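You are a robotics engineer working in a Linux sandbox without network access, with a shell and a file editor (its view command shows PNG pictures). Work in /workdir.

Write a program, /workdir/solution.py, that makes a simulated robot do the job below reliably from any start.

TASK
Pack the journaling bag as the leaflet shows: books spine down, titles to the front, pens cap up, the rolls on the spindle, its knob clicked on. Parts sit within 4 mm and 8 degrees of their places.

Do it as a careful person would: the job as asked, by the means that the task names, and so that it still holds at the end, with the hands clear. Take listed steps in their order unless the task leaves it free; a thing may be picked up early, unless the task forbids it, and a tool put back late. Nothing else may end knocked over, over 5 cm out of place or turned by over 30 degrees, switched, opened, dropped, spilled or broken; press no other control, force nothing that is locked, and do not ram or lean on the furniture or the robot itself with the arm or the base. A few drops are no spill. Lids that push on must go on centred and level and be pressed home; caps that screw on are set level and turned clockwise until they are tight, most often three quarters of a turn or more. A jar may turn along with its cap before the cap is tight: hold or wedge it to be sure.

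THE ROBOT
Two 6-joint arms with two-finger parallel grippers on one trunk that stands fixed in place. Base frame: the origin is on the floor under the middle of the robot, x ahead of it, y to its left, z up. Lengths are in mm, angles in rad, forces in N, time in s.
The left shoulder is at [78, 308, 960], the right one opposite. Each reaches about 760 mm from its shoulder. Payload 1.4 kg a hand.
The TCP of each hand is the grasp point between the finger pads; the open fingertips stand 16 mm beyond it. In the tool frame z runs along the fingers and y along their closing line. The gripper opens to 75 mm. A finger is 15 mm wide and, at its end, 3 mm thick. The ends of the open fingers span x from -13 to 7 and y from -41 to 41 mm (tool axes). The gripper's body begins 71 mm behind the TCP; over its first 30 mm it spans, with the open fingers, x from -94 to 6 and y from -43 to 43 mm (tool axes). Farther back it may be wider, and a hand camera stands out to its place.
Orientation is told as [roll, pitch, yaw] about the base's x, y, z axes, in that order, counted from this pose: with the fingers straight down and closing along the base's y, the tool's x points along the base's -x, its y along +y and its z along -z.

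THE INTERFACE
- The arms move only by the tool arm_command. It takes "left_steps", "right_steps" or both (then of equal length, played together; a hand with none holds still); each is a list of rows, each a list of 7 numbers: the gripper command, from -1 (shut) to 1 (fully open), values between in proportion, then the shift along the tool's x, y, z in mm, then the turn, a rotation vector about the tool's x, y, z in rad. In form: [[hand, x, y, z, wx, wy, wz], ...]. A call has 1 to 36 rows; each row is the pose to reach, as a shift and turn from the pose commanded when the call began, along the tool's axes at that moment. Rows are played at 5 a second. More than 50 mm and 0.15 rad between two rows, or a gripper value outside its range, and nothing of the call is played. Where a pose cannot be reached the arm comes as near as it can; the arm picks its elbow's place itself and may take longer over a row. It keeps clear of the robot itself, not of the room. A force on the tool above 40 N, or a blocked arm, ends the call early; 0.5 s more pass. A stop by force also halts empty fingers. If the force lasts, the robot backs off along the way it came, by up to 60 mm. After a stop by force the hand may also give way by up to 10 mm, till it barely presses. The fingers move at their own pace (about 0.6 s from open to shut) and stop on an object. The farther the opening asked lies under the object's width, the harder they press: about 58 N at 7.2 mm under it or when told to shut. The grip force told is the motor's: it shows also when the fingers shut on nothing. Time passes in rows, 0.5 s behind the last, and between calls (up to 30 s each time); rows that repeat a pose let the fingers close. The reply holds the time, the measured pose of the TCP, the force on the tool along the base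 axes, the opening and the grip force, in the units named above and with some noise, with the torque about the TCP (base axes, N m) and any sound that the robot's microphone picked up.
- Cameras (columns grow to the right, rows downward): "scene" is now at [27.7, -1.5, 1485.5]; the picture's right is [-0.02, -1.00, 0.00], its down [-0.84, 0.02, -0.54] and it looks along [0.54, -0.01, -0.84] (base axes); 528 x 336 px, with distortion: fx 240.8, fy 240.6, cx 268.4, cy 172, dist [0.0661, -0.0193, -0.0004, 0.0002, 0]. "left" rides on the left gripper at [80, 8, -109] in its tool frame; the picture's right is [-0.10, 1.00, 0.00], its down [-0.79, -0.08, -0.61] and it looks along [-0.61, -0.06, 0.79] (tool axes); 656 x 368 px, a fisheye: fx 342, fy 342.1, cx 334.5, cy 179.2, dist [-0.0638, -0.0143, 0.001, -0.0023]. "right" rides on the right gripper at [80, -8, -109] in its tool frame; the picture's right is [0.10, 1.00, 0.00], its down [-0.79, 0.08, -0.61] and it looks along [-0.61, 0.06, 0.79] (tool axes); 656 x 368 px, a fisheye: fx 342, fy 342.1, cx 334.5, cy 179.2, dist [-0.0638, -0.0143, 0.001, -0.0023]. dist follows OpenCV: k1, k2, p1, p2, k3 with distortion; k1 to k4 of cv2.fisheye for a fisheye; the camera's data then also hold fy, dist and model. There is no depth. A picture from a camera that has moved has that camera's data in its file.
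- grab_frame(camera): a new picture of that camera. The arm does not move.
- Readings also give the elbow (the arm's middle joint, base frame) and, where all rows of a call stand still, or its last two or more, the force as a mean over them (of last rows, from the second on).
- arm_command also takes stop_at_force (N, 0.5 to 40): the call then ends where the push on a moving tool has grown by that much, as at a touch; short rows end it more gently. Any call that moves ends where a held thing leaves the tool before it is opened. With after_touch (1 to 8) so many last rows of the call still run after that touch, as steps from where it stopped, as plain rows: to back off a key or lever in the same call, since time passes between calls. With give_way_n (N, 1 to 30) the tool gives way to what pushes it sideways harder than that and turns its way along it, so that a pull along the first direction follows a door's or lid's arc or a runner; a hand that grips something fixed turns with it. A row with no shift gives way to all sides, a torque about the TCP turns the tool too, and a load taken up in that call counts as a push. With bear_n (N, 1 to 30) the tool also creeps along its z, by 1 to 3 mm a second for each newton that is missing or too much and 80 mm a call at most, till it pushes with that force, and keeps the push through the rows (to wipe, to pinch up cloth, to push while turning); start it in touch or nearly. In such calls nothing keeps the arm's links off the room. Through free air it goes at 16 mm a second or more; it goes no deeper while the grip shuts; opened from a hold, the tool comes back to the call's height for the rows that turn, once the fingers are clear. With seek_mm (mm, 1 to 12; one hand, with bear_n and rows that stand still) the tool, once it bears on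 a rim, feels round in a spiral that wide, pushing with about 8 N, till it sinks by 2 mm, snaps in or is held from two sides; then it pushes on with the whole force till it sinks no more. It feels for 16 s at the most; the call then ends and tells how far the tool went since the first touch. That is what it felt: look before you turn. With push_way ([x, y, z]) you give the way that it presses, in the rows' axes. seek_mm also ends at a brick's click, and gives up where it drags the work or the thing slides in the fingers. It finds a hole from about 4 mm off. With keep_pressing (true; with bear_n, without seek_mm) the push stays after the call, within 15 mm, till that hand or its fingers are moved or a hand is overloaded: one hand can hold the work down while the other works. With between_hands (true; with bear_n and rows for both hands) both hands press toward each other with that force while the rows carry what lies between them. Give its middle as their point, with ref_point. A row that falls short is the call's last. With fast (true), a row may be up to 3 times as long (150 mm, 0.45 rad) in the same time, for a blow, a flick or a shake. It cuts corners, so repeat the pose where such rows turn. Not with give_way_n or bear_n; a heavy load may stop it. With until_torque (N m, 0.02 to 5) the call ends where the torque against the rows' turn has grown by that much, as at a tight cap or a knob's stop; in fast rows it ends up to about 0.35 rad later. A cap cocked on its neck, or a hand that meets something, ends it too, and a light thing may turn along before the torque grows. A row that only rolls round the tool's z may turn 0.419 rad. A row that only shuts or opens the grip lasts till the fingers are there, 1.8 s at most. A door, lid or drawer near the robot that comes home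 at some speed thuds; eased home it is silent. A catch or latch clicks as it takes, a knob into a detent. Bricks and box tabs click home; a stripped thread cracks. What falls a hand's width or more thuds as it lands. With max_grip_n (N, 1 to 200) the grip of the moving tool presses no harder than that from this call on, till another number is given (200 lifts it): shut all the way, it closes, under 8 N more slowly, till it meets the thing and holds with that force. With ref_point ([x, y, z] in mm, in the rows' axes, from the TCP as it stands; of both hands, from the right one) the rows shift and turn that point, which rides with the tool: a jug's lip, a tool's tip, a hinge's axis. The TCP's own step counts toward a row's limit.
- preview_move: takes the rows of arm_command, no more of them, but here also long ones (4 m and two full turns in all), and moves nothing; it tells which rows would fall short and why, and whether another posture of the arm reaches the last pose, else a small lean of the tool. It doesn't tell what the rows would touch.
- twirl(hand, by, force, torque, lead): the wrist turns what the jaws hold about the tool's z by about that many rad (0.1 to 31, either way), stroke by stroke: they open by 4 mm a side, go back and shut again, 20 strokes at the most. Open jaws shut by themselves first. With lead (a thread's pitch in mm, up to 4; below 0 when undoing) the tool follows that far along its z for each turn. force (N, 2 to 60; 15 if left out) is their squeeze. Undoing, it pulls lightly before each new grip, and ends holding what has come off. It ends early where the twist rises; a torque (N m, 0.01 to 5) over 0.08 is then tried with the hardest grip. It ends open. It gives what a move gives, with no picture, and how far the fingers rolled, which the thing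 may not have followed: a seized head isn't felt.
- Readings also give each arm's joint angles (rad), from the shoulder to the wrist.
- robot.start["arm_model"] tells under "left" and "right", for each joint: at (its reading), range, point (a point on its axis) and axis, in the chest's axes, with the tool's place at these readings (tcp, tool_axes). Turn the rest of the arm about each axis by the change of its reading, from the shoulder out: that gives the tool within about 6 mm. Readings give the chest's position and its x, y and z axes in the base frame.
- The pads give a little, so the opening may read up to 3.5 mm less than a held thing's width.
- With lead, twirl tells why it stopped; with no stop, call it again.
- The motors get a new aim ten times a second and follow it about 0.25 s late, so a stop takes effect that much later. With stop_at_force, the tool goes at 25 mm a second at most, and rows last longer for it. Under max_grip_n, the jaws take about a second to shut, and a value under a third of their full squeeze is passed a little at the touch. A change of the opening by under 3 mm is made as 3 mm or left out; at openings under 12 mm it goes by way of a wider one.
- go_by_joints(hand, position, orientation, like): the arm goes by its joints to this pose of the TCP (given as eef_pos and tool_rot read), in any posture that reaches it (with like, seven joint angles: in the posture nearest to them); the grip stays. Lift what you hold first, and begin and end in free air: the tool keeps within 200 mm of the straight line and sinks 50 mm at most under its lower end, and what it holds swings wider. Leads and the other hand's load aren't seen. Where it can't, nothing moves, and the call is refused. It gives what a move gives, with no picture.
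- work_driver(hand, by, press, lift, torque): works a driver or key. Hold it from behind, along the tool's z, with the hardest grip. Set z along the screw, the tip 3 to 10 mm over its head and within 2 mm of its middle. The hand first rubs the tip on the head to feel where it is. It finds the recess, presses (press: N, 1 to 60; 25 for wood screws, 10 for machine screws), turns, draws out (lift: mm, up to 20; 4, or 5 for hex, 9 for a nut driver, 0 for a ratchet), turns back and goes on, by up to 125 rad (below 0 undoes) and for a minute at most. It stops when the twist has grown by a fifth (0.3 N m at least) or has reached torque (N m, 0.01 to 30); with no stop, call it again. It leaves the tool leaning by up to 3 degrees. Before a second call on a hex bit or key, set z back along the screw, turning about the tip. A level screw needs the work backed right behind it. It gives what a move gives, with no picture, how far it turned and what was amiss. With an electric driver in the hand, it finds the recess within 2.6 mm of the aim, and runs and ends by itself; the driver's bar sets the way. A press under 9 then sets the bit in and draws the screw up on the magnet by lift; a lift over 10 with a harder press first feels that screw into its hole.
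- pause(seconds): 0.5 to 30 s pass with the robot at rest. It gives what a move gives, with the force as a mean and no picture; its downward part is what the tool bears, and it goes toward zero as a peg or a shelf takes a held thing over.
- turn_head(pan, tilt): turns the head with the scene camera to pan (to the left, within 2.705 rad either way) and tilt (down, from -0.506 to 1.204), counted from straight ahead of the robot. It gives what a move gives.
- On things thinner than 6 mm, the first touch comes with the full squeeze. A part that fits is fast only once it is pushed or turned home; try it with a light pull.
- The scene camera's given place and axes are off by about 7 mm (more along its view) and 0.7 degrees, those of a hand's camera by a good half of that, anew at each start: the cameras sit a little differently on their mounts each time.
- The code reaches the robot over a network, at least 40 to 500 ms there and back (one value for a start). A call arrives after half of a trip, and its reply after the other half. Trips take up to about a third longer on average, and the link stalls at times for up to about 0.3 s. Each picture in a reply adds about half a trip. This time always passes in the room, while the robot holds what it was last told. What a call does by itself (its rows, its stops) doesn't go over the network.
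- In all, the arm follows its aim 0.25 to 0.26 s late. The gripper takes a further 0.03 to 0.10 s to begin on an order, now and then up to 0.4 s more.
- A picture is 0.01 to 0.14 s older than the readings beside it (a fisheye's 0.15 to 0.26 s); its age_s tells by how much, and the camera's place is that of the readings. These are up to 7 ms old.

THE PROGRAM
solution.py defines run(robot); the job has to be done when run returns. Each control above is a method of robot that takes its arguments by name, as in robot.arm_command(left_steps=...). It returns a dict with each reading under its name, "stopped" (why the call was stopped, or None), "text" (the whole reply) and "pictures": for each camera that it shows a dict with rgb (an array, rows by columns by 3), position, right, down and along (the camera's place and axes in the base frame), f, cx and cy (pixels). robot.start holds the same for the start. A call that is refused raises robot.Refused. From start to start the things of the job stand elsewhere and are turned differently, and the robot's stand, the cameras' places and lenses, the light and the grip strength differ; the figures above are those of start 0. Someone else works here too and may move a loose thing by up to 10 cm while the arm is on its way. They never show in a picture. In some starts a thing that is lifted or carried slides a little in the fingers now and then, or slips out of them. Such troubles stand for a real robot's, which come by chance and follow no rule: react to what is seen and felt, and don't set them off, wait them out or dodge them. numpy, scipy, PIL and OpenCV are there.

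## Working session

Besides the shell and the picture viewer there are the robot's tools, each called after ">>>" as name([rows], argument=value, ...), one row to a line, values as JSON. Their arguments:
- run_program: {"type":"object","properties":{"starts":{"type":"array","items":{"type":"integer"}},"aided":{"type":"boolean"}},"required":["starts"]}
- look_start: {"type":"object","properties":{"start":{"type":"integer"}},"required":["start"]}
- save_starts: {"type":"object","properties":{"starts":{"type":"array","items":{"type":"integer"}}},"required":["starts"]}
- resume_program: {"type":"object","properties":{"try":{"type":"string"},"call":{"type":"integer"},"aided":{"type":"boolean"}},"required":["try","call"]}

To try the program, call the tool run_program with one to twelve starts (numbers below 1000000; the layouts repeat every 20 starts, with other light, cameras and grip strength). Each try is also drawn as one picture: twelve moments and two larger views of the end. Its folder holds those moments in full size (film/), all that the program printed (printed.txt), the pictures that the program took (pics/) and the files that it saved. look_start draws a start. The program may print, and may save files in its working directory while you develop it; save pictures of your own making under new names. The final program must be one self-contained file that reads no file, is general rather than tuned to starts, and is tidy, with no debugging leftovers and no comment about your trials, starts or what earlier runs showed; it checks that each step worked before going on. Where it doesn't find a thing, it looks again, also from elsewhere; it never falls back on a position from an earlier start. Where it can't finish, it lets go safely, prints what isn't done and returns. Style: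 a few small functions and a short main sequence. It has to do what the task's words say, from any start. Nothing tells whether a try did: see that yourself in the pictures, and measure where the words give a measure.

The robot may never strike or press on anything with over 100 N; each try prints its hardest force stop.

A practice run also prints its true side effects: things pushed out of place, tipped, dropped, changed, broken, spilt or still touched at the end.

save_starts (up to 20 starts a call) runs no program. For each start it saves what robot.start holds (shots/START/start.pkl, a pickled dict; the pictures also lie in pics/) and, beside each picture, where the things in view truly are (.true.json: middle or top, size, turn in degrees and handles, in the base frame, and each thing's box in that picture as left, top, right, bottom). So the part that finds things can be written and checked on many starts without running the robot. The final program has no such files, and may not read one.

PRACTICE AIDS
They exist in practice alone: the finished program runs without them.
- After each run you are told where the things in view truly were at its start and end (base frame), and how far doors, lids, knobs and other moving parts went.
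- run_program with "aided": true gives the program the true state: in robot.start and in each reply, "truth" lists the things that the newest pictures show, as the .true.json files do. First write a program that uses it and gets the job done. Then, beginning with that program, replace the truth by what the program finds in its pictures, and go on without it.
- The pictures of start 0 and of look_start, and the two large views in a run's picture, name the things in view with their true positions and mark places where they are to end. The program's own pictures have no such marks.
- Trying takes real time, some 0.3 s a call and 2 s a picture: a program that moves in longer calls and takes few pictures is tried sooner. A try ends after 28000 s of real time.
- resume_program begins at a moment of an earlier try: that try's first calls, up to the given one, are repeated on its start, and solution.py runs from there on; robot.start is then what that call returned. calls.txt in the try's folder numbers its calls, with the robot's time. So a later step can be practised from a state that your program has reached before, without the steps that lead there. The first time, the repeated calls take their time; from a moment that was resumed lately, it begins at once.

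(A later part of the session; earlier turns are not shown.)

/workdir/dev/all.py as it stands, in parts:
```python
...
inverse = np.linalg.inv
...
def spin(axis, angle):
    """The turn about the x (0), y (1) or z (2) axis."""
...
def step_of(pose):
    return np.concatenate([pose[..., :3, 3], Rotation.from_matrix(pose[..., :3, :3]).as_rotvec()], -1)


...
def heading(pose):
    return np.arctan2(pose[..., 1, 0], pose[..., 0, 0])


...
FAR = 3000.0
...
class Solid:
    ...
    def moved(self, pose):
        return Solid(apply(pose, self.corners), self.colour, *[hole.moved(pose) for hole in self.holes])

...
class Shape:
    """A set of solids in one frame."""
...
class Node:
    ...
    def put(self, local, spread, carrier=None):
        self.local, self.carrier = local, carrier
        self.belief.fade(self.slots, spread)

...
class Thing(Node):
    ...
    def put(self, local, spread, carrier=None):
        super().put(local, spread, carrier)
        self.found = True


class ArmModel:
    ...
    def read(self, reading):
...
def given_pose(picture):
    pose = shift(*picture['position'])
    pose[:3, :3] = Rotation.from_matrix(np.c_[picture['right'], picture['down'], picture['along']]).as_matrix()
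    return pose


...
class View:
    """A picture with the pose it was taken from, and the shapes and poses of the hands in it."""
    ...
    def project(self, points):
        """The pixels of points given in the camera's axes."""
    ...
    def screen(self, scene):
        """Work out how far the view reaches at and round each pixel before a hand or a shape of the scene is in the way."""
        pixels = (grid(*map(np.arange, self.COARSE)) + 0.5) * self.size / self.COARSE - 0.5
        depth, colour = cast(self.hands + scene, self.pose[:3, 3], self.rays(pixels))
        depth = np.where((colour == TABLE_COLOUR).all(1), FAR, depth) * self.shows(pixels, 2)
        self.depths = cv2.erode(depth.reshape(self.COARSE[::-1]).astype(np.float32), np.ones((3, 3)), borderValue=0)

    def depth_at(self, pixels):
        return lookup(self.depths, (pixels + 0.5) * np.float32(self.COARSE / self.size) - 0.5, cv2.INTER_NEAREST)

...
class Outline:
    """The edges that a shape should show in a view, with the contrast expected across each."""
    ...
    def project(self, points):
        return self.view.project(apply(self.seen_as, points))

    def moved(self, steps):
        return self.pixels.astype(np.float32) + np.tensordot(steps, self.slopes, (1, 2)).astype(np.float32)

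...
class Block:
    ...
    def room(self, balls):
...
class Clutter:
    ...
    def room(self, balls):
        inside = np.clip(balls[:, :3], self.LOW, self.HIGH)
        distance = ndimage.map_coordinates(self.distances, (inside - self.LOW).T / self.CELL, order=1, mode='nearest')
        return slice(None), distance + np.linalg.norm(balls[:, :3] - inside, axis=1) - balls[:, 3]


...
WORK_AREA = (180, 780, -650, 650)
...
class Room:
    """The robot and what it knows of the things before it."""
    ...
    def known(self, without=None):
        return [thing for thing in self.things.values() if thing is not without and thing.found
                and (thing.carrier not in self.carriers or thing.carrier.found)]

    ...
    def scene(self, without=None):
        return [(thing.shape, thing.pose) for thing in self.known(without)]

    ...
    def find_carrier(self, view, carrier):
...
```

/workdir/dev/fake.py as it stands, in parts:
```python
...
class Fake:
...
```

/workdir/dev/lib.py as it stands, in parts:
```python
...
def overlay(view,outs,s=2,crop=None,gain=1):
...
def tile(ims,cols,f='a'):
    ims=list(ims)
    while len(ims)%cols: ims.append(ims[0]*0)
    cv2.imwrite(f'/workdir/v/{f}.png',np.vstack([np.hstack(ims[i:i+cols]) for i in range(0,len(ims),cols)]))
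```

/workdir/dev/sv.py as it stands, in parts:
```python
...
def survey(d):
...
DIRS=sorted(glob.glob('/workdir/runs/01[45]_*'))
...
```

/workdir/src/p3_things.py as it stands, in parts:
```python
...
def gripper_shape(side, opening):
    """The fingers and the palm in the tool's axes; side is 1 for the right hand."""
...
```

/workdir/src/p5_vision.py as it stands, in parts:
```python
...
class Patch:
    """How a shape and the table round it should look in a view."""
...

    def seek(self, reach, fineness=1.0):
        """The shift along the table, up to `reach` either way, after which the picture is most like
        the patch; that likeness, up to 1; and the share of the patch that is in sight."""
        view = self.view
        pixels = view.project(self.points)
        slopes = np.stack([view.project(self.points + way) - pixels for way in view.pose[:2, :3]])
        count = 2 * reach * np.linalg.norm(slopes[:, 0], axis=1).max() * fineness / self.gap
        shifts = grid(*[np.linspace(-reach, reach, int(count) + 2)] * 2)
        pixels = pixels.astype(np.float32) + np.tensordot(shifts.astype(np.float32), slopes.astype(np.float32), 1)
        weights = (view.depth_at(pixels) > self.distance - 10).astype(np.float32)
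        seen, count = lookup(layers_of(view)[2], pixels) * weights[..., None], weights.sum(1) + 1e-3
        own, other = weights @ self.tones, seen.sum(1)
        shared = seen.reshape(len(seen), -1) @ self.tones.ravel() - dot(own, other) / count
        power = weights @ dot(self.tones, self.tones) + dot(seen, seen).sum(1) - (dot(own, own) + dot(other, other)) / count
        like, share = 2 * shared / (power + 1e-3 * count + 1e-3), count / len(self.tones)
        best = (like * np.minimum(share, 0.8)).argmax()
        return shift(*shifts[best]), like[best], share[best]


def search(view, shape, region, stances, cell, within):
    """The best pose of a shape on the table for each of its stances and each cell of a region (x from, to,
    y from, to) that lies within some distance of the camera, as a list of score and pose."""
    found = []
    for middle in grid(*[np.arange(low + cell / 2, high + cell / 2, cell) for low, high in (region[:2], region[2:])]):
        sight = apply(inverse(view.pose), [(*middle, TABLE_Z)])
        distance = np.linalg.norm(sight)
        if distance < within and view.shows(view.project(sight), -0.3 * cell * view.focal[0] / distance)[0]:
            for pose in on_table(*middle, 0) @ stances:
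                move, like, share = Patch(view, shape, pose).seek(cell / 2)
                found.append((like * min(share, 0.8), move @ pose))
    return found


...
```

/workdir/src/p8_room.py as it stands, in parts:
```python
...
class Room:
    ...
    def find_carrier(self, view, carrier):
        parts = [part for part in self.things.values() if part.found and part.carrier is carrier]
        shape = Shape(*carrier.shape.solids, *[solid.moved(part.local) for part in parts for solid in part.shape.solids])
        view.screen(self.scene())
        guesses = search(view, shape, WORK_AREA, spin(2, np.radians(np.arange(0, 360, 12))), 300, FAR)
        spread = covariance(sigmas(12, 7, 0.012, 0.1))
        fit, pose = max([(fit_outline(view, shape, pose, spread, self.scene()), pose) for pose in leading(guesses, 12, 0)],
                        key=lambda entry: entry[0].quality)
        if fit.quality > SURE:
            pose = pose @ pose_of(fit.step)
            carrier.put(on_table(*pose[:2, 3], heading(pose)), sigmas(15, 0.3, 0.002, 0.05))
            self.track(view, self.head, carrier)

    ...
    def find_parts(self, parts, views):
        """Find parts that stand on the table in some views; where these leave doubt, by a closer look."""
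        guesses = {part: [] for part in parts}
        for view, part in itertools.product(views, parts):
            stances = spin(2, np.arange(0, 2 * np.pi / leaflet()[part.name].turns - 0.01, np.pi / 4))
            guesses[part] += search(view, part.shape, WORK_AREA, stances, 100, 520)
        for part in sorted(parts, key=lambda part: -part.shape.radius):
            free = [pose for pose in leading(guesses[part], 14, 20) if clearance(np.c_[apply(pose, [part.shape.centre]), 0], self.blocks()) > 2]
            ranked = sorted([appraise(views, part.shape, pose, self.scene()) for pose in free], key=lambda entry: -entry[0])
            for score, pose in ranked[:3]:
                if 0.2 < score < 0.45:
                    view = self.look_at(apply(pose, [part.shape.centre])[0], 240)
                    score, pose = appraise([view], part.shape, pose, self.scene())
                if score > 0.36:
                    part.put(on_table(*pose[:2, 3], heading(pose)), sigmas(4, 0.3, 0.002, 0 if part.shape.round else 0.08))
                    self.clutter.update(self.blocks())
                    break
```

View /workdir/start0/pics/000_scene.png

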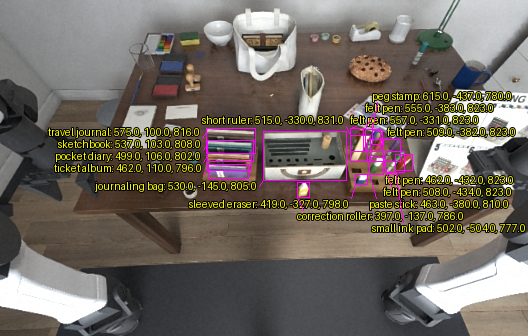

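```bash
cd /workdir/dev; export OMP_NUM_THREADS=1 OPENBLAS_NUM_THREADS=1
cat > t11.py <<'E'
# offline: carriers in the head view
from sv import *
from fake import Fake
import __main__
mk=lambda s,p:View(p,s['camera'],[(gripper_shape(a,round(w,1)),q) for a,w,q in s['arms']])
_fit=fit_outline; Q=[]
def fit_outline(*a):
    f=_fit(*a); Q.append((f.quality,a[2])); return f
import lib; lib.fit_outline=fit_outline
for d in [DIRS[int(i)] for i in sys.argv[1:]]:
    V,T,D=survey(d); room=Room(Fake(int(d[-2:])%20)); t0=time.time()
    for a,(sd,w,q) in zip(room.arms,V[0][0]['arms']): a.pose=q
    head=mk(*V[0]); room.head.put(given_pose(V[0][1]),[5,5,7,.01,.01,.01]); head.pose=room.head.pose
    for c in room.carriers:
        Q.clear(); room.find_carrier(head,c); tr=V[-1][0]['poses'][c.name]
        e=step_of(inverse(tr)@c.pose)
        print(d[-2:],c.name,c.found,e[:2].round(),np.degrees(e[5]).round(),' '.join(f"{q:.2f}{'*' if np.linalg.norm(step_of(inverse(tr)@p)*(1,1,1,0,0,100))<35 else ''}" for q,p in Q))
    print(time.time()-t0)
E
(python t11.py 0 1 2 3 4 5 6 7 > /tmp/a.txt &  python t11.py 8 9 10 11 12 13 14 > /tmp/b.txt; wait); cat /tmp/a.txt /tmp/b.txt
```

```text
20 bag True [-8.  9.] 1.0 0.53* 0.35 0.53* 0.35 0.21 0.34 0.54* 0.52 0.21 0.52 0.22 0.35 0.53* 0.53*
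20 rack True [-10.  -4.] 3.0 0.50* 0.49* 0.51* 0.49 0.47 0.18 0.16 0.14 0.15 0.16 0.15 0.13 0.39* 0.38* 0.39*
20 block True [-7. 12.] 1.0 0.48* 0.48* 0.49* 0.50* 0.48 0.47* 0.52 0.48 0.50 0.18 0.15 0.16 0.44* 0.45*
6.295014142990112
21 bag True [4. 5.] -0.0 0.51* 0.51* 0.34 0.35 0.52* 0.52 0.35 0.35 0.34 0.33 0.51* 0.50 0.51*
21 rack True [ 0. -5.] 0.0 0.52* 0.50* 0.49* 0.52 0.50* 0.15 0.51 0.51* 0.25 0.49 0.16 0.08 0.39* 0.37* 0.41*
21 block True [3. 6.] -0.0 0.51* 0.51* 0.50* 0.52 0.15 0.51 0.51* 0.15 0.14 0.15 0.50 0.52 0.42* 0.42* 0.46*
6.091501951217651
22 bag True [  1. -13.] 0.0 0.44* 0.23 0.23 0.43* 0.43* 0.42* 0.23 0.23 0.26 0.46* 0.26 0.46 0.42* 0.42* 0.45*
22 rack True [ -6. -21.] 0.0 0.24 0.45* 0.43 0.19 0.44* 0.45* 0.19 0.16 0.08 0.46 0.13 0.13 0.36* 0.36* 0.43*
22 block True [ -1. -11.] 0.0 0.49* 0.28 0.48* 0.19 0.08 0.16 0.47* 0.21 0.47 0.07 0.24 0.26 0.49* 0.47*
6.423335313796997
23 bag True [  4. -18.] -1.0 0.43* 0.19 0.42* 0.22 0.12 0.13 0.14 0.43 0.11 0.15 0.13 0.16 0.42* 0.43* 0.42*
23 rack False [ 334. -378.] 99.0 0.09 0.09 0.09 0.09 0.09 0.10 0.09 0.10 0.10 0.09 0.09 0.10
23 block True [  3. -20.] -0.0 0.49* 0.50* 0.48* 0.18 0.17 0.13 0.11 0.49 0.18 0.50 0.09 0.09 0.49* 0.49*
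7.414349555969238
24 bag True [ 3. -7.] 0.0 0.45* 0.26 0.46* 0.26 0.47 0.47* 0.47* 0.26 0.47 0.26 0.14 0.47 0.45* 0.46* 0.46*
24 rack True [ 1. -3.] 0.0 0.43* 0.20 0.21 0.12 0.18 0.21 0.06 0.23 0.11 0.13 0.13 0.06 0.30* 0.28*
24 block True [ 4. -6.] 0.0 0.46* 0.46* 0.48* 0.13 0.19 0.48 0.17 0.18 0.50* 0.16 0.17 0.22 0.47* 0.45*
7.372732877731323
25 bag True [-5. -9.] 1.0 0.51* 0.52* 0.52* 0.51* 0.51* 0.51* 0.33 0.34 0.33 0.54* 0.54 0.52 0.51*
25 rack True [-9. -9.] 1.0 0.55* 0.55* 0.56* 0.57 0.56 0.20 0.56* 0.15 0.56 0.12 0.20 0.13 0.49* 0.48* 0.48*
25 block True [-5. -5.] 0.0 0.51* 0.51* 0.10 0.51 0.17 0.13 0.19 0.10 0.50 0.10 0.50 0.08 0.45* 0.46*
6.382383346557617
26 bag True [7. 3.] -1.0 0.57* 0.58* 0.60* 0.56* 0.59* 0.57* 0.36 0.36 0.59 0.57 0.57 0.56 0.57* 0.61*
26 rack True [4. 8.] -0.0 0.48* 0.48* 0.20 0.21 0.48* 0.15 0.47 0.49* 0.49* 0.13 0.22 0.47 0.46* 0.47*
26 block True [ 5. -1.] -1.0 0.57* 0.55* 0.56* 0.14 0.14 0.54 0.07 0.16 0.17 0.12 0.11 0.16 0.55*
6.713136672973633
27 bag True [  2. -11.] 1.0 0.52* 0.51* 0.52* 0.52* 0.51* 0.36 0.52* 0.37 0.52 0.50 0.51* 0.36 0.52* 0.52*
27 rack True [  1. -25.] 0.0 0.52* 0.52* 0.53 0.53 0.16 0.22 0.51 0.23 0.14 0.07 0.18 0.19 0.43* 0.43* 0.41*
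27 block True [-0. -7.] 0.0 0.44* 0.46* 0.45* 0.46* 0.45 0.44 0.15 0.14 0.44 0.19 0.18 0.14 0.41* 0.42*
6.019613027572632
28 bag True [ 0. -2.] 1.0 0.59* 0.59* 0.58* 0.58* 0.58* 0.35 0.37 0.58 0.17 0.19 0.59 0.59 0.59* 0.57*
28 rack True [ 1. -4.] 0.0 0.51* 0.17 0.16 0.23 0.21 0.12 0.11 0.13 0.15 0.17 0.19 0.25 0.45* 0.46*
28 block True [1. 1.] 1.0 0.51* 0.50* 0.52 0.19 0.14 0.16 0.22 0.14 0.14 0.17 0.20 0.17 0.46* 0.46*
6.225311756134033
29 bag True [-0. -5.] -0.0 0.48* 0.48* 0.48 0.25 0.49* 0.27 0.25 0.10 0.26 0.14 0.14 0.12 0.48* 0.48*
29 rack True [0. 1.] 0.0 0.48* 0.47* 0.09 0.47* 0.10 0.12 0.11 0.47 0.12 0.17 0.11 0.13 0.30* 0.33*
29 block True [-0. -5.] -0.0 0.52* 0.51* 0.51 0.54* 0.54 0.14 0.15 0.17 0.11 0.13 0.16 0.11 0.46* 0.46*
7.268991708755493
30 bag True [8. 7.] -0.0 0.31 0.48* 0.49* 0.30 0.49* 0.49* 0.48 0.49* 0.28 0.49 0.19 0.17 0.49* 0.49* 0.49*
30 rack True [ 6. -1.] -1.0 0.55* 0.52* 0.52* 0.17 0.52* 0.20 0.19 0.13 0.13 0.08 0.15 0.11 0.36* 0.35* 0.42*
30 block False [-390. -465.] 88.0 0.23 0.15 0.17 0.14 0.15 0.15 0.13 0.13 0.14 0.08 0.16 0.11
6.902644634246826
31 bag True [-6. -0.] -1.0 0.56* 0.55* 0.55* 0.56* 0.56* 0.34 0.57* 0.56 0.35 0.34 0.16 0.17 0.55*
31 rack True [-10.   3.] -1.0 0.52* 0.52* 0.52* 0.53 0.52* 0.53 0.14 0.54 0.16 0.19 0.11 0.11 0.45* 0.44*
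31 block True [-7. -2.] -0.0 0.58* 0.58* 0.19 0.08 0.12 0.11 0.58 0.09 0.10 0.10 0.13 0.07 0.55*
6.602593898773193
32 bag True [4. 1.] -0.0 0.55* 0.54* 0.58 0.55* 0.18 0.58 0.32 0.18 0.17 0.16 0.35 0.06 0.59* 0.56*
32 rack True [4. 3.] -1.0 0.52* 0.51* 0.51* 0.54* 0.52* 0.10 0.09 0.52* 0.11 0.10 0.09 0.09 0.45* 0.44*
32 block True [ 4. -1.] -1.0 0.49* 0.50* 0.50* 0.10 0.48* 0.11 0.09 0.16 0.06 0.06 0.06 0.07 0.48* 0.47*
7.1498703956604
34 bag True [-3.  2.] 0.0 0.51* 0.51* 0.51* 0.33 0.33 0.30 0.51* 0.51* 0.30 0.51* 0.30 0.51* 0.51* 0.51*
34 rack False [ 216. -454.] 92.0 0.14 0.22 0.17 0.17 0.07 0.10 0.17 0.18 0.12 0.05 0.16 0.19
34 block True [-4.  2.] 0.0 0.46* 0.47* 0.47 0.50 0.50 0.16 0.48 0.47 0.20 0.20 0.18 0.15 0.41* 0.43* 0.44*
6.323594093322754
35 bag True [-1. -7.] 0.0 0.47* 0.45* 0.46* 0.45* 0.47* 0.31 0.47* 0.31 0.31 0.31 0.47 0.31 0.45* 0.45* 0.45*
35 rack True [-4. -1.] -1.0 0.49* 0.49* 0.49* 0.50 0.51 0.49 0.49 0.51 0.50* 0.49 0.15 0.50 0.37* 0.38* 0.38*
35 block False [-187. -476.] 93.0 0.16 0.15 0.13 0.15 0.17 0.18 0.19 0.15 0.14 0.16 0.22 0.13
6.665568828582764
```

```bash
cd /workdir/dev; export OMP_NUM_THREADS=1 OPENBLAS_NUM_THREADS=1
python - <<'E'
import re
p='/workdir/src/p5_vision.py'; s=open(p).read()
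s=s.replace("def search(view, shape, region, stances, cell, within):","def search(view, shape, region, stances, cell, within, fineness):")
s=s.replace("Patch(view, shape, pose).seek(cell / 2)","Patch(view, shape, pose).seek(cell / 2, fineness)")
s=s.replace("def seek(self, reach, fineness=1.0):","def seek(self, reach, fineness):")
open(p,'w').write(s)
p='/workdir/src/p8_room.py'; s=open(p).read()
s=s.replace("np.arange(0, 360, 12))), 300, FAR)","np.arange(0, 360, 12))), 220, FAR, 1.8)")
s=s.replace("stances, 100, 520)","stances, 100, 520, 1)")
open(p,'w').write(s)
E
(python t11.py 0 1 2 3 4 5 6 7 > /tmp/a.txt &  python t11.py 8 9 10 11 12 13 14 > /tmp/b.txt; wait); cat /tmp/a.txt /tmp/b.txt | cut -c1-105
```

```text
20 bag True [-7.  6.] 1.0 0.54* 0.54* 0.35 0.34 0.52 0.22 0.36 0.09 0.13 0.08 0.18 0.53 0.53* 0.53*
20 rack True [-8. -7.] 3.0 0.49* 0.49* 0.52* 0.50 0.51 0.18 0.14 0.18 0.21 0.14 0.14 0.15 0.37* 0.38* 0.3
20 block True [-7. 11.] 1.0 0.48* 0.49* 0.05 0.49* 0.47 0.17 0.19 0.15 0.26 0.17 0.12 0.18 0.43* 0.45*
11.722378730773926
21 bag True [4. 4.] -0.0 0.52* 0.51* 0.36 0.35 0.51* 0.51 0.34 0.52 0.14 0.33 0.35 0.51 0.51*
21 rack True [-0. -6.] 0.0 0.50* 0.49* 0.52* 0.51* 0.50 0.50* 0.50* 0.50* 0.18 0.50 0.16 0.12 0.37* 0.39*
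21 block True [3. 5.] -0.0 0.51* 0.51* 0.50* 0.15 0.52 0.24 0.20 0.14 0.15 0.21 0.17 0.21 0.45* 0.44* 0.4
11.511881828308105
22 bag True [  1. -12.] 0.0 0.44* 0.24 0.42* 0.43* 0.42* 0.24 0.25 0.26 0.43* 0.25 0.47 0.22 0.42* 0.44* 
22 rack True [ -5. -16.] 3.0 0.44* 0.45* 0.46* 0.45* 0.46* 0.12 0.11 0.20 0.20 0.06 0.45 0.13 0.36* 0.37*
22 block True [ -0. -11.] 0.0 0.49* 0.49* 0.13 0.08 0.13 0.13 0.17 0.20 0.47* 0.11 0.12 0.22 0.44* 0.49*
11.8062424659729
23 bag True [  5. -18.] -1.0 0.42* 0.43* 0.42* 0.22 0.19 0.42* 0.19 0.22 0.10 0.42* 0.44 0.13 0.41* 0.41*
23 rack False [ 334. -378.] 99.0 0.10 0.09 0.09 0.11 0.10 0.11 0.13 0.11 0.09 0.10 0.11 0.12
23 block True [  4. -20.] -1.0 0.49* 0.49* 0.11 0.49 0.50 0.12 0.13 0.14 0.12 0.48 0.49 0.50* 0.52*
12.349198341369629
24 bag True [ 3. -7.] 0.0 0.46* 0.46* 0.26 0.46* 0.46* 0.26 0.27 0.27 0.46* 0.46* 0.12 0.47 0.46* 0.46* 0
24 rack True [ 5. -3.] 0.0 0.42* 0.12 0.12 0.12 0.08 0.15 0.14 0.20 0.13 0.15 0.18 0.16 0.26* 0.28*
24 block True [ 4. -6.] 0.0 0.48* 0.49* 0.18 0.49 0.16 0.50 0.21 0.18 0.17 0.20 0.30 0.18 0.44* 0.43*
12.13565993309021
25 bag True [-5. -8.] 1.0 0.52* 0.52* 0.52* 0.52* 0.51 0.33 0.16 0.33 0.17 0.15 0.13 0.15 0.51*
25 rack True [-9. -8.] 0.0 0.57* 0.57* 0.56* 0.55* 0.55* 0.57* 0.11 0.13 0.13 0.12 0.13 0.20 0.46* 0.50* 
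25 block True [-5. -5.] 0.0 0.51* 0.51* 0.16 0.13 0.13 0.14 0.14 0.13 0.12 0.10 0.13 0.13 0.47* 0.45*
11.010148525238037
26 bag True [7. 3.] -1.0 0.59* 0.57* 0.34 0.33 0.60* 0.56 0.15 0.15 0.37 0.57* 0.25 0.57 0.59* 0.57*
26 rack True [4. 8.] -1.0 0.47* 0.48* 0.50* 0.51* 0.22 0.21 0.47 0.10 0.09 0.48* 0.09 0.13 0.47* 0.46*
26 block True [ 5. -1.] -1.0 0.57* 0.58* 0.57 0.19 0.58* 0.14 0.26 0.16 0.19 0.12 0.12 0.11 0.54*
11.459622621536255
27 bag True [  3. -13.] 1.0 0.53* 0.36 0.52* 0.36 0.52* 0.52 0.35 0.37 0.36 0.46 0.52 0.16 0.52* 0.52*
27 rack True [  2. -25.] 1.0 0.52* 0.54* 0.52 0.52 0.54 0.08 0.24 0.18 0.17 0.27 0.18 0.17 0.35* 0.33* 0.
27 block True [ 1. -7.] 0.0 0.43* 0.44* 0.46* 0.44* 0.13 0.27 0.45 0.31 0.08 0.19 0.17 0.18 0.44* 0.44* 0
10.65453052520752
28 bag True [ 0. -1.] 1.0 0.58* 0.36 0.58* 0.59* 0.32 0.59 0.37 0.16 0.59 0.25 0.13 0.21 0.59* 0.59*
28 rack True [ 1. -3.] 0.0 0.50* 0.23 0.13 0.14 0.16 0.15 0.03 0.09 0.16 0.09 0.12 0.14 0.48* 0.52*
28 block True [2. 2.] 1.0 0.51* 0.51* 0.52* 0.53 0.50* 0.16 0.50 0.52* 0.09 0.52 0.53 0.53 0.46* 0.46* 0.
11.551762104034424
29 bag True [-1. -8.] -0.0 0.49* 0.49* 0.48* 0.26 0.48* 0.26 0.27 0.27 0.20 0.48 0.48 0.48* 0.48* 0.48* 0
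29 rack True [ -3. -15.] -1.0 0.44* 0.10 0.10 0.09 0.09 0.11 0.19 0.13 0.11 0.44* 0.10 0.14 0.33* 0.31* 0
29 block True [-2. -8.] -0.0 0.54* 0.52* 0.10 0.17 0.52 0.21 0.53 0.10 0.52 0.17 0.19 0.16 0.46* 0.46*
13.53414249420166
30 bag True [10.  6.] -0.0 0.48 0.49* 0.30 0.30 0.47 0.48 0.30 0.48 0.49 0.15 0.19 0.29 0.48* 0.49* 0.48*
30 rack True [ 7. -2.] -1.0 0.52* 0.54* 0.53* 0.54 0.26 0.20 0.08 0.16 0.19 0.23 0.14 0.17 0.34* 0.36* 0.
30 block False [-390. -465.] 88.0 0.17 0.14 0.19 0.22 0.16 0.13 0.15 0.24 0.14 0.15 0.15 0.20
12.246952056884766
31 bag True [-7. -1.] -1.0 0.56* 0.56* 0.34 0.55* 0.55* 0.55* 0.34 0.55* 0.34 0.55 0.33 0.15 0.56*
31 rack True [-11.   3.] -1.0 0.52* 0.53* 0.52* 0.52* 0.52* 0.12 0.51 0.35 0.53* 0.14 0.18 0.54 0.47* 0.4
31 block True [-8. -2.] -0.0 0.58* 0.58* 0.59* 0.56* 0.58 0.09 0.58 0.57 0.20 0.57 0.19 0.14 0.55*
11.290483951568604
32 bag True [4. 0.] -0.0 0.58* 0.53* 0.58* 0.55* 0.56 0.57* 0.57 0.55 0.17 0.58 0.32 0.45 0.58* 0.56*
32 rack True [5. 2.] -0.0 0.53* 0.53* 0.51* 0.11 0.09 0.11 0.53 0.13 0.11 0.12 0.14 0.11 0.50* 0.45*
32 block True [ 3. -2.] -1.0 0.49* 0.49* 0.09 0.08 0.49 0.49 0.09 0.11 0.16 0.08 0.10 0.16 0.48* 0.50*
11.828935384750366
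34 bag True [-2.  3.] 0.0 0.51* 0.33 0.51* 0.33 0.51* 0.30 0.23 0.52 0.17 0.21 0.28 0.16 0.51* 0.51*
34 rack True [-6. -8.] 2.0 0.17 0.14 0.17 0.09 0.41* 0.09 0.17 0.43* 0.11 0.14 0.15 0.20 0.36* 0.36* 0.40
34 block True [-4.  4.] -0.0 0.47* 0.47* 0.44* 0.17 0.48 0.22 0.23 0.21 0.16 0.17 0.50 0.09 0.43* 0.43*
11.45538592338562
35 bag True [ 0. -4.] 0.0 0.47* 0.46* 0.32 0.47* 0.30 0.46 0.12 0.15 0.32 0.48 0.12 0.15 0.46* 0.45* 0.45
35 rack True [-2. -1.] -1.0 0.51* 0.50* 0.50* 0.09 0.30 0.50 0.13 0.49 0.53 0.34 0.12 0.13 0.36* 0.38* 0.
35 block True [-4. -2.] -0.0 0.48* 0.18 0.46* 0.48* 0.20 0.14 0.19 0.13 0.15 0.19 0.19 0.19 0.40* 0.40* 0
11.222558498382568
```

```bash
cd /workdir/dev; export OMP_NUM_THREADS=1 OPENBLAS_NUM_THREADS=1
cat > t12.py <<'E'
from sv import *
from fake import Fake
mk=lambda s,p:View(p,s['camera'],[(gripper_shape(a,round(w,1)),q) for a,w,q in s['arms']])
ims=[]
for i,name in ((3,'rack'),(10,'block'),(13,'rack'),(14,'block')):
    d=DIRS[i]; V,T,D=survey(d); room=Room(Fake(int(d[-2:])%20))
    for a,(sd,w,q) in zip(room.arms,V[0][0]['arms']): a.pose=q
    head=mk(*V[0]); room.head.put(given_pose(V[0][1]),[5,5,7,.01,.01,.01]); head.pose=room.head.pose
    room.find_carrier(head,room.carriers[0]); carrier=room.things[name]; tr=V[-1][0]['poses'][name]
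    parts = [part for part in room.things.values() if part.found and part.carrier is carrier]
    shape = Shape(*carrier.shape.solids, *[solid.moved(part.local) for part in parts for solid in part.shape.solids])
    head.screen(room.scene())
    print(d[-2:],name,tr[:2,3],np.degrees(heading(tr)),'true',Patch(head,shape,tr).seek(20,3)[1:])
    g=sorted(search(head, shape, WORK_AREA, spin(2, np.radians(np.arange(0, 360, 12))), 220, FAR, 1.8),key=lambda e:-e[0])
    for k,(s,p) in enumerate(g):
        if k<4 or (np.linalg.norm(step_of(inverse(tr)@p)*(1,1,1,0,0,100))<40): print('  ',k,f'{s:.2f}',p[:2,3].round(),np.degrees(heading(p)).round())
    ims.append(overlay(head,[Outline(head,shape,g[0][1],[]),Outline(head,shape,tr,[])],1.5))
tile(ims,2)
E
python t12.py
```

```text
23 rack [422.88 272.2 ] -98.615312076775 true (np.float32(0.49465203), np.float32(0.47893104))
   0 0.29 [ 655. -650.] -96.0
   1 0.27 [ 655. -650.] -84.0
   2 0.24 [ 724. -650.] -168.0
   3 0.22 [810. 230.] 96.0
   24 0.19 [400. 282.] -96.0
   46 0.18 [400. 261.] -108.0
   49 0.18 [400. 261.] -96.0
   157 0.14 [400. 272.] -108.0
30 block [ 477.49 -375.41] -88.26234449547734 true (np.float32(0.48459476), np.float32(0.33725882))
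   0 0.21 [390. -30.] -24.0
   1 0.19 [420. -20.] 0.0
   2 0.18 [ 400. -540.] 72.0
   3 0.18 [610. 460.] 96.0
   4 0.18 [ 477. -386.] -96.0
   37 0.16 [ 481. -372.] -84.0
34 rack [461.29 200.07] -91.94667686559826 true (np.float32(0.4926116), np.float32(0.3794506))
   0 0.22 [ 580. -340.] -24.0
   1 0.22 [ 620. -315.] 168.0
   2 0.21 [ 452. -116.] -96.0
   3 0.21 [ 400. -524.] -48.0
   4 0.21 [452. 199.] -96.0
   7 0.20 [452. 209.] -84.0
   74 0.16 [466. 230.] -96.0
   75 0.16 [455. 186.] -108.0
   78 0.15 [455. 230.] -84.0
35 block [ 464.53 -214.72] -93.2874381964183 true (np.float32(0.46352777), np.float32(0.56225306))
   0 0.28 [ 458. -210.] -96.0
   1 0.27 [ 411. -221.] -120.0
   2 0.24 [ 390. -200.] -48.0
   3 0.23 [ 433. -210.] -108.0
   6 0.22 [ 452. -210.] -96.0
   22 0.19 [ 466. -199.] -84.0
   48 0.17 [ 446. -210.] -84.0
```

View /workdir/v/a.png

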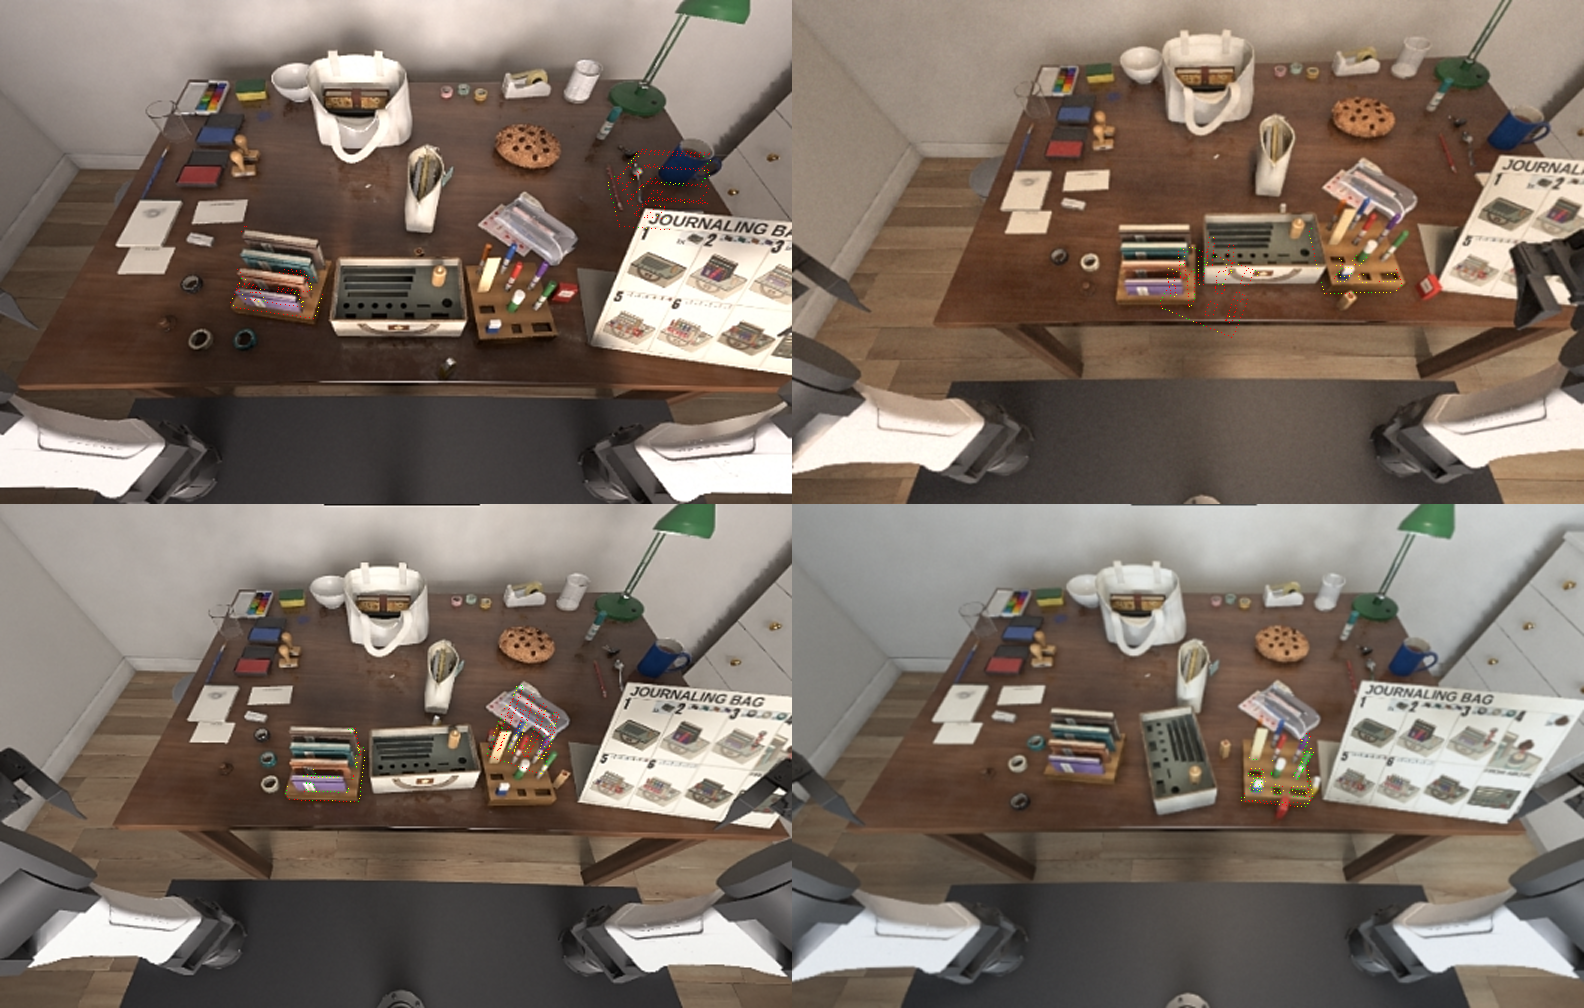

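```bash
cd /workdir/dev; export OMP_NUM_THREADS=1 OPENBLAS_NUM_THREADS=1
cat > t13.py <<'E'
from sv import *
from fake import Fake
mk=lambda s,p:View(p,s['camera'],[(gripper_shape(a,round(w,1)),q) for a,w,q in s['arms']])
i,name=3,'rack'
d=DIRS[i]; V,T,D=survey(d); room=Room(Fake(int(d[-2:])%20))
for a,(sd,w,q) in zip(room.arms,V[0][0]['arms']): a.pose=q; print(q[:3,3])
head=mk(*V[0]); room.head.put(given_pose(V[0][1]),[5,5,7,.01,.01,.01]); head.pose=room.head.pose
room.find_carrier(head,room.carriers[0]); carrier=room.things[name]; tr=V[-1][0]['poses'][name]
head.screen(room.scene()); print([t.name for t in room.known()])
parts = [part for part in room.things.values() if part.found and part.carrier is carrier]
shape = Shape(*carrier.shape.solids, *[solid.moved(part.local) for part in parts for solid in part.shape.solids])
P=Patch(head,shape,tr); print(P.gap,len(P.distance),np.percentile(P.distance,[0,50,100]),np.percentile(head.depth_at(head.project(P.points)[None]),[0,25,50,100]))
print(P.seek(20,3), P.seek(1,1))
print((head.depths[::4,::4]//400).astype(int)[:, :40].tolist().__repr__().replace(', ','').replace('][','\n'))
E
python t13.py
```

```text
[ 189.06  508.15 1030.8 ]
[ 185.26 -505.76 1025.8 ]
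['bag']
5.016738264040233 261 [ 763.22  839.28 1051.46] [ 483.52  514.89  601.58 3000.  ]
(array([[  1.  ,   0.  ,   0.  , -14.29],
       [  0.  ,   1.  ,   0.  ,   2.86],
       [  0.  ,   0.  ,   1.  ,   0.  ],
       [  0.  ,   0.  ,   0.  ,   1.  ]]), np.float32(0.49465203), np.float32(0.47893104)) (array([[ 1.,  0.,  0., -1.],
       [ 0.,  1.,  0.,  1.],
       [ 0.,  0.,  1.,  0.],
       [ 0.,  0.,  0.,  1.]]), np.float32(0.22706161), np.float32(0.43678543))
[[0000000000000000000000000000000000000000
0777777777777777777777777777777777777777
0777777777777777777777777777777777777777
0777777777777777777777777777777777777777
0777777777777777777777777777777777777777
0777777777777777777777777777777777777777
0777777777777777777777777777777777777777
0777777777777777777777777777777777777777
0777777777777777777777777777777777777777
0777777777777111117777777777777777777777
0777777777777111117777777777777777711111
0777777777777111117777777777777777111111
0777777777777111111111111777777777111111
0777777777777117711111111777777777111111
0777777777777777711111111777777777777177
0777777777777777711111111777777777777777
0777777777777777777777777777777777777777
0777777777777777777777777777777777777777
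0777777777777777777777777777777777777777
0777777777777777777777777777777777777777
0777777777777777777777777777777777777777
0777777777777777777777777777777777777777
0777777777777777777777777777777777777777]]
```

```bash
cd /workdir/dev; export OMP_NUM_THREADS=1 OPENBLAS_NUM_THREADS=1
sed -i "s/V\[0\]\[0\]\['arms'\]): a.pose=q/V[0][0]['arms']): a.pose=q; a.joints=backward(a.side,q)/" t11.py t10.py
python - <<'E'
p='/workdir/src/p5_vision.py'; s=open(p).read()
s=s.replace("def search(view, shape, region, stances, cell, within, fineness):","def search(view, shape, region, stances, cell, within):")
s=s.replace("Patch(view, shape, pose).seek(cell / 2, fineness)","Patch(view, shape, pose).seek(cell / 2, 1)")
open(p,'w').write(s)
p='/workdir/src/p8_room.py'; s=open(p).read()
s=s.replace("np.arange(0, 360, 12))), 220, FAR, 1.8)","np.arange(0, 360, 12))), 220, FAR)")
s=s.replace("stances, 100, 520, 1)","stances, 100, 520)")
open(p,'w').write(s)
E
(python t11.py 0 1 2 3 4 5 6 7 > /tmp/a.txt &  python t11.py 8 9 10 11 12 13 14 > /tmp/b.txt; wait); cat /tmp/a.txt /tmp/b.txt | grep -v bag | cut -c1-75
```

```text
20 rack True [-11.  -2.] 3.0 0.49* 0.49* 0.48* 0.48 0.48 0.19 0.20 0.16 0.1
20 block True [-9. 14.] 1.0 0.51* 0.48* 0.06 0.49 0.18 0.24 0.20 0.19 0.13 
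8.242148160934448
21 rack True [ 0. -5.] 0.0 0.51* 0.49* 0.50* 0.49* 0.50* 0.50* 0.49* 0.15 0
21 block True [5. 6.] -0.0 0.50* 0.50* 0.49* 0.19 0.51 0.16 0.22 0.18 0.16 
7.337980508804321
22 rack True [ -4. -18.] 1.0 0.46* 0.46* 0.46* 0.47* 0.46* 0.46 0.09 0.11 0
22 block True [ 0. -7.] 0.0 0.48* 0.48* 0.46* 0.49 0.49* 0.48 0.17 0.10 0.1
7.710009336471558
23 rack True [ 15. -21.] -1.0 0.45* 0.46 0.45* 0.45* 0.48 0.46* 0.45 0.11 0
23 block True [  3. -20.] -1.0 0.49* 0.10 0.48* 0.12 0.14 0.11 0.12 0.49 0.
8.431480169296265
24 rack True [ 2. -1.] 0.0 0.47* 0.48* 0.49* 0.47* 0.51 0.48 0.48 0.50 0.14
24 block True [ 4. -6.] 0.0 0.48* 0.48* 0.15 0.17 0.15 0.17 0.18 0.50 0.15 
8.567790031433105
25 rack True [-9. -8.] 1.0 0.56* 0.55* 0.56* 0.55* 0.56* 0.14 0.13 0.12 0.1
25 block True [-5. -5.] 0.0 0.49* 0.52* 0.11 0.15 0.13 0.51 0.14 0.14 0.13 
7.513418674468994
26 rack True [3. 6.] -1.0 0.53* 0.52* 0.54* 0.52* 0.52* 0.52 0.54 0.16 0.11
26 block True [ 4. -2.] -1.0 0.54* 0.56* 0.17 0.56* 0.53* 0.15 0.55 0.15 0.
7.969881534576416
27 rack True [  1. -25.] 1.0 0.52* 0.50* 0.52* 0.51* 0.51 0.18 0.17 0.15 0.
27 block True [ 1. -6.] 0.0 0.45* 0.46* 0.46* 0.45* 0.48 0.21 0.08 0.20 0.1
7.346675157546997
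28 rack True [-0. -4.] 0.0 0.55* 0.55* 0.55* 0.23 0.13 0.13 0.16 0.18 0.14 
28 block True [1. 1.] 0.0 0.50* 0.51* 0.52* 0.51* 0.16 0.52 0.09 0.51 0.09 
8.130210876464844
29 rack True [  5. -12.] -1.0 0.47* 0.10 0.47 0.47* 0.10 0.10 0.11 0.48 0.1
29 block True [-1. -4.] -0.0 0.54* 0.50* 0.52 0.20 0.10 0.52 0.54* 0.51* 0.
8.986066102981567
30 rack True [ 6. -1.] -1.0 0.53* 0.52* 0.53* 0.52 0.15 0.09 0.13 0.14 0.10
30 block True [7. 5.] -1.0 0.51* 0.51* 0.50* 0.24 0.49* 0.21 0.17 0.13 0.23
8.389639854431152
31 rack True [-9.  3.] -0.0 0.51* 0.51* 0.51 0.52* 0.53* 0.51* 0.54 0.18 0.
31 block True [-7. -2.] -0.0 0.54* 0.56* 0.54* 0.55* 0.55 0.54* 0.18 0.55 0
7.812150955200195
32 rack True [5. 1.] -1.0 0.52* 0.12 0.12 0.08 0.11 0.11 0.38 0.12 0.11 0.1
32 block True [ 3. -3.] -1.0 0.49* 0.49* 0.08 0.10 0.13 0.10 0.47 0.11 0.15
8.28418254852295
34 rack True [-6. -9.] 2.0 0.46* 0.46* 0.46* 0.49* 0.48 0.49 0.49 0.14 0.16
34 block True [-3.  3.] -0.0 0.46* 0.48* 0.51* 0.47 0.17 0.11 0.23 0.19 0.1
7.644436836242676
35 rack True [-1. -1.] -1.0 0.51* 0.50* 0.49* 0.29 0.50 0.13 0.10 0.49 0.12
35 block True [-5. -0.] -0.0 0.51* 0.49* 0.51* 0.51* 0.52* 0.51 0.51* 0.17 
7.917653560638428
```

```bash
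cd /workdir; df -h . | tail -1; free -m | head -2; ls runs | tr '\n' ' '; du -sh runs/015_start28/*; ls runs/015_start28/pics | head -8; ls runs/015_start28/pics | wc -l; cat runs/015_start28/pics/$(ls runs/015_start28/pics | sed -n 3p) | head -c 700; echo; head -5 runs/015_start28/calls.txt | cut -c1-200; grep -c look runs/015_start28/notes.txt; sed -n 25,50p runs/015_start28/notes.txt | cut -c1-200
```

```text
/dev/vda        252G  3.3G   78G   5% /
               total        used        free      shared  buff/cache   available
Mem:            3984         338        3676          13         187        3645
002_start1 003_start0 004_start0 005_start5 006_start5 007_start13 008_start13 009_start13 010_start13 011_start13 012_start0 012_start15 012_start7 013_start13 014_start20 014_start21 014_start22 014_start23 014_start24 014_start25 014_start26 014_start27 015_start28 015_start29 015_start30 015_start31 015_start32 015_start34 015_start35 8.0K	runs/015_start28/calls.txt
13M	runs/015_start28/ck_44.pkl
2.8M	runs/015_start28/film
1.5M	runs/015_start28/film.png
32M	runs/015_start28/log.pkl
4.0K	runs/015_start28/loose.pkl
16K	runs/015_start28/notes.txt
29M	runs/015_start28/pics
4.0K	runs/015_start28/printed.txt
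68K	runs/015_start28/solution.py
000_left.json
000_left.png
000_right.json
000_right.png
000_scene.json
000_scene.png
003_scene.json
003_scene.png
156
{"position": [137.9, -518.9, 1121.5], "right": [-0.094, 0.9955, -0.012], "down": [0.789, 0.0818, 0.6089], "along": [0.6072, 0.0478, -0.7931], "f": 342.0, "cx": 334.5, "cy": 179.2, "fy": 342.1, "dist": [-0.0638, -0.0143, 0.001, -0.0023], "model": "fisheye", "age_s": 0.228}
1 3.6 s arm_command
2 4.9 s turn_head
3 5.2 s grab_frame
4 23.8 s arm_command
5 24.0 s grab_frame
66
   hover xyz [0.2 1.9 7.9] deg [ 7.3  1.2 -0.4] F [ 1.3  0.6 -0.5] 
   touch xyz [ 2.5  1.7 -4. ] deg [ 7.9  1.1 -0.5] F [0.2 0.1 0.4] 
   pulled xyz [ 1.   0.6 -7.5] deg [8.  1.2 0. ] F [2.  0.8 0.1] 
   end xyz [ -2.7  -1.1 -12.6] deg [ 0.1 -0.1  0.5] F [-1.6  0.3  0.5]
[60] look r bag:0.54/2678/0.9 rack:0.45/224/0.4 ticket:0.48/936/0.3
[63] TRIAL ticket 13 7 OK 
   hover xyz [-0.4  2.9  8.5] deg [ 7.9  1.5 -0.1] F [ 1.7  1.9 -1.7] 
   touch xyz [-1.2  1.1 -6.9] deg [ 8.2  1.2 -0.3] F [ 0.1 -0.3 -0.1] 
   pulled xyz [ 0.9 -0.6 -5.1] deg [10.   1.8  0.4] F [ 0.3  1.9 -1.4] 
   end xyz [ -1.9  -0.4 -13.7] deg [ 0.  -0.   0.2] F [-1.1 -1.1 -0.9]
[66] look r bag:0.52/2617/0.4 rack:0.46/234/0.2 ticket:0.50/949/0.1
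[69] TRIAL ticket 13 4 OK 
   hover xyz [0.8 3.4 9.5] deg [ 8.   1.3 -0.5] F [ 1.9  1.1 -1. ] 
   touch xyz [-2.9  3.8  0.3] deg [ 8.3  1.4 -0.3] F [0.1 0.2 2.5] 
   pulled xyz [ 1.2 -2.3 -0.2] deg [9.7 1.7 0.8] F [3.  1.5 0.7] 
   end xyz [ -2.5   0.1 -12.8] deg [0.1 0.1 0.2] F [2.6 0.8 0.2]
[72] look r bag:0.55/2763/0.7 rack:0.45/234/0.6 ticket:0.47/945/0.1
[75] TRIAL ticket 7 7 OK 
   hover xyz [0.1 1.4 6.1] deg [ 7.7  1.2 -0.3] F [ 2.1  0.9 -1.1] 
   touch xyz [-0.3  1.2 -6.4] deg [8.  1.2 0.1] F [1.  0.1 0.1] 
   pulled xyz [-0.6 -0.1 -6.6] deg [8.9 1.7 0.5] F [2.  1.3 0.2] 
   end xyz [ -0.7   0.  -14. ] deg [-0.1 -0.1  0.3] F [-3.3 -2.4 -0.8]
[78] look r bag:0.53/2766/0.3 rack:0.43/229/0.1 ticket:0.46/945/0.0
[81] TRIAL ticket 7 4 OK 
   hover xyz [0.6 2.2 6.9] deg [ 8.   1.3 -0.2] F [ 2.3  1.2 -0.1] 
   touch xyz [-0.5  4.   0.3] deg [ 8.5  1.3 -0.4] F [0.7 0.9 3.8] 
```

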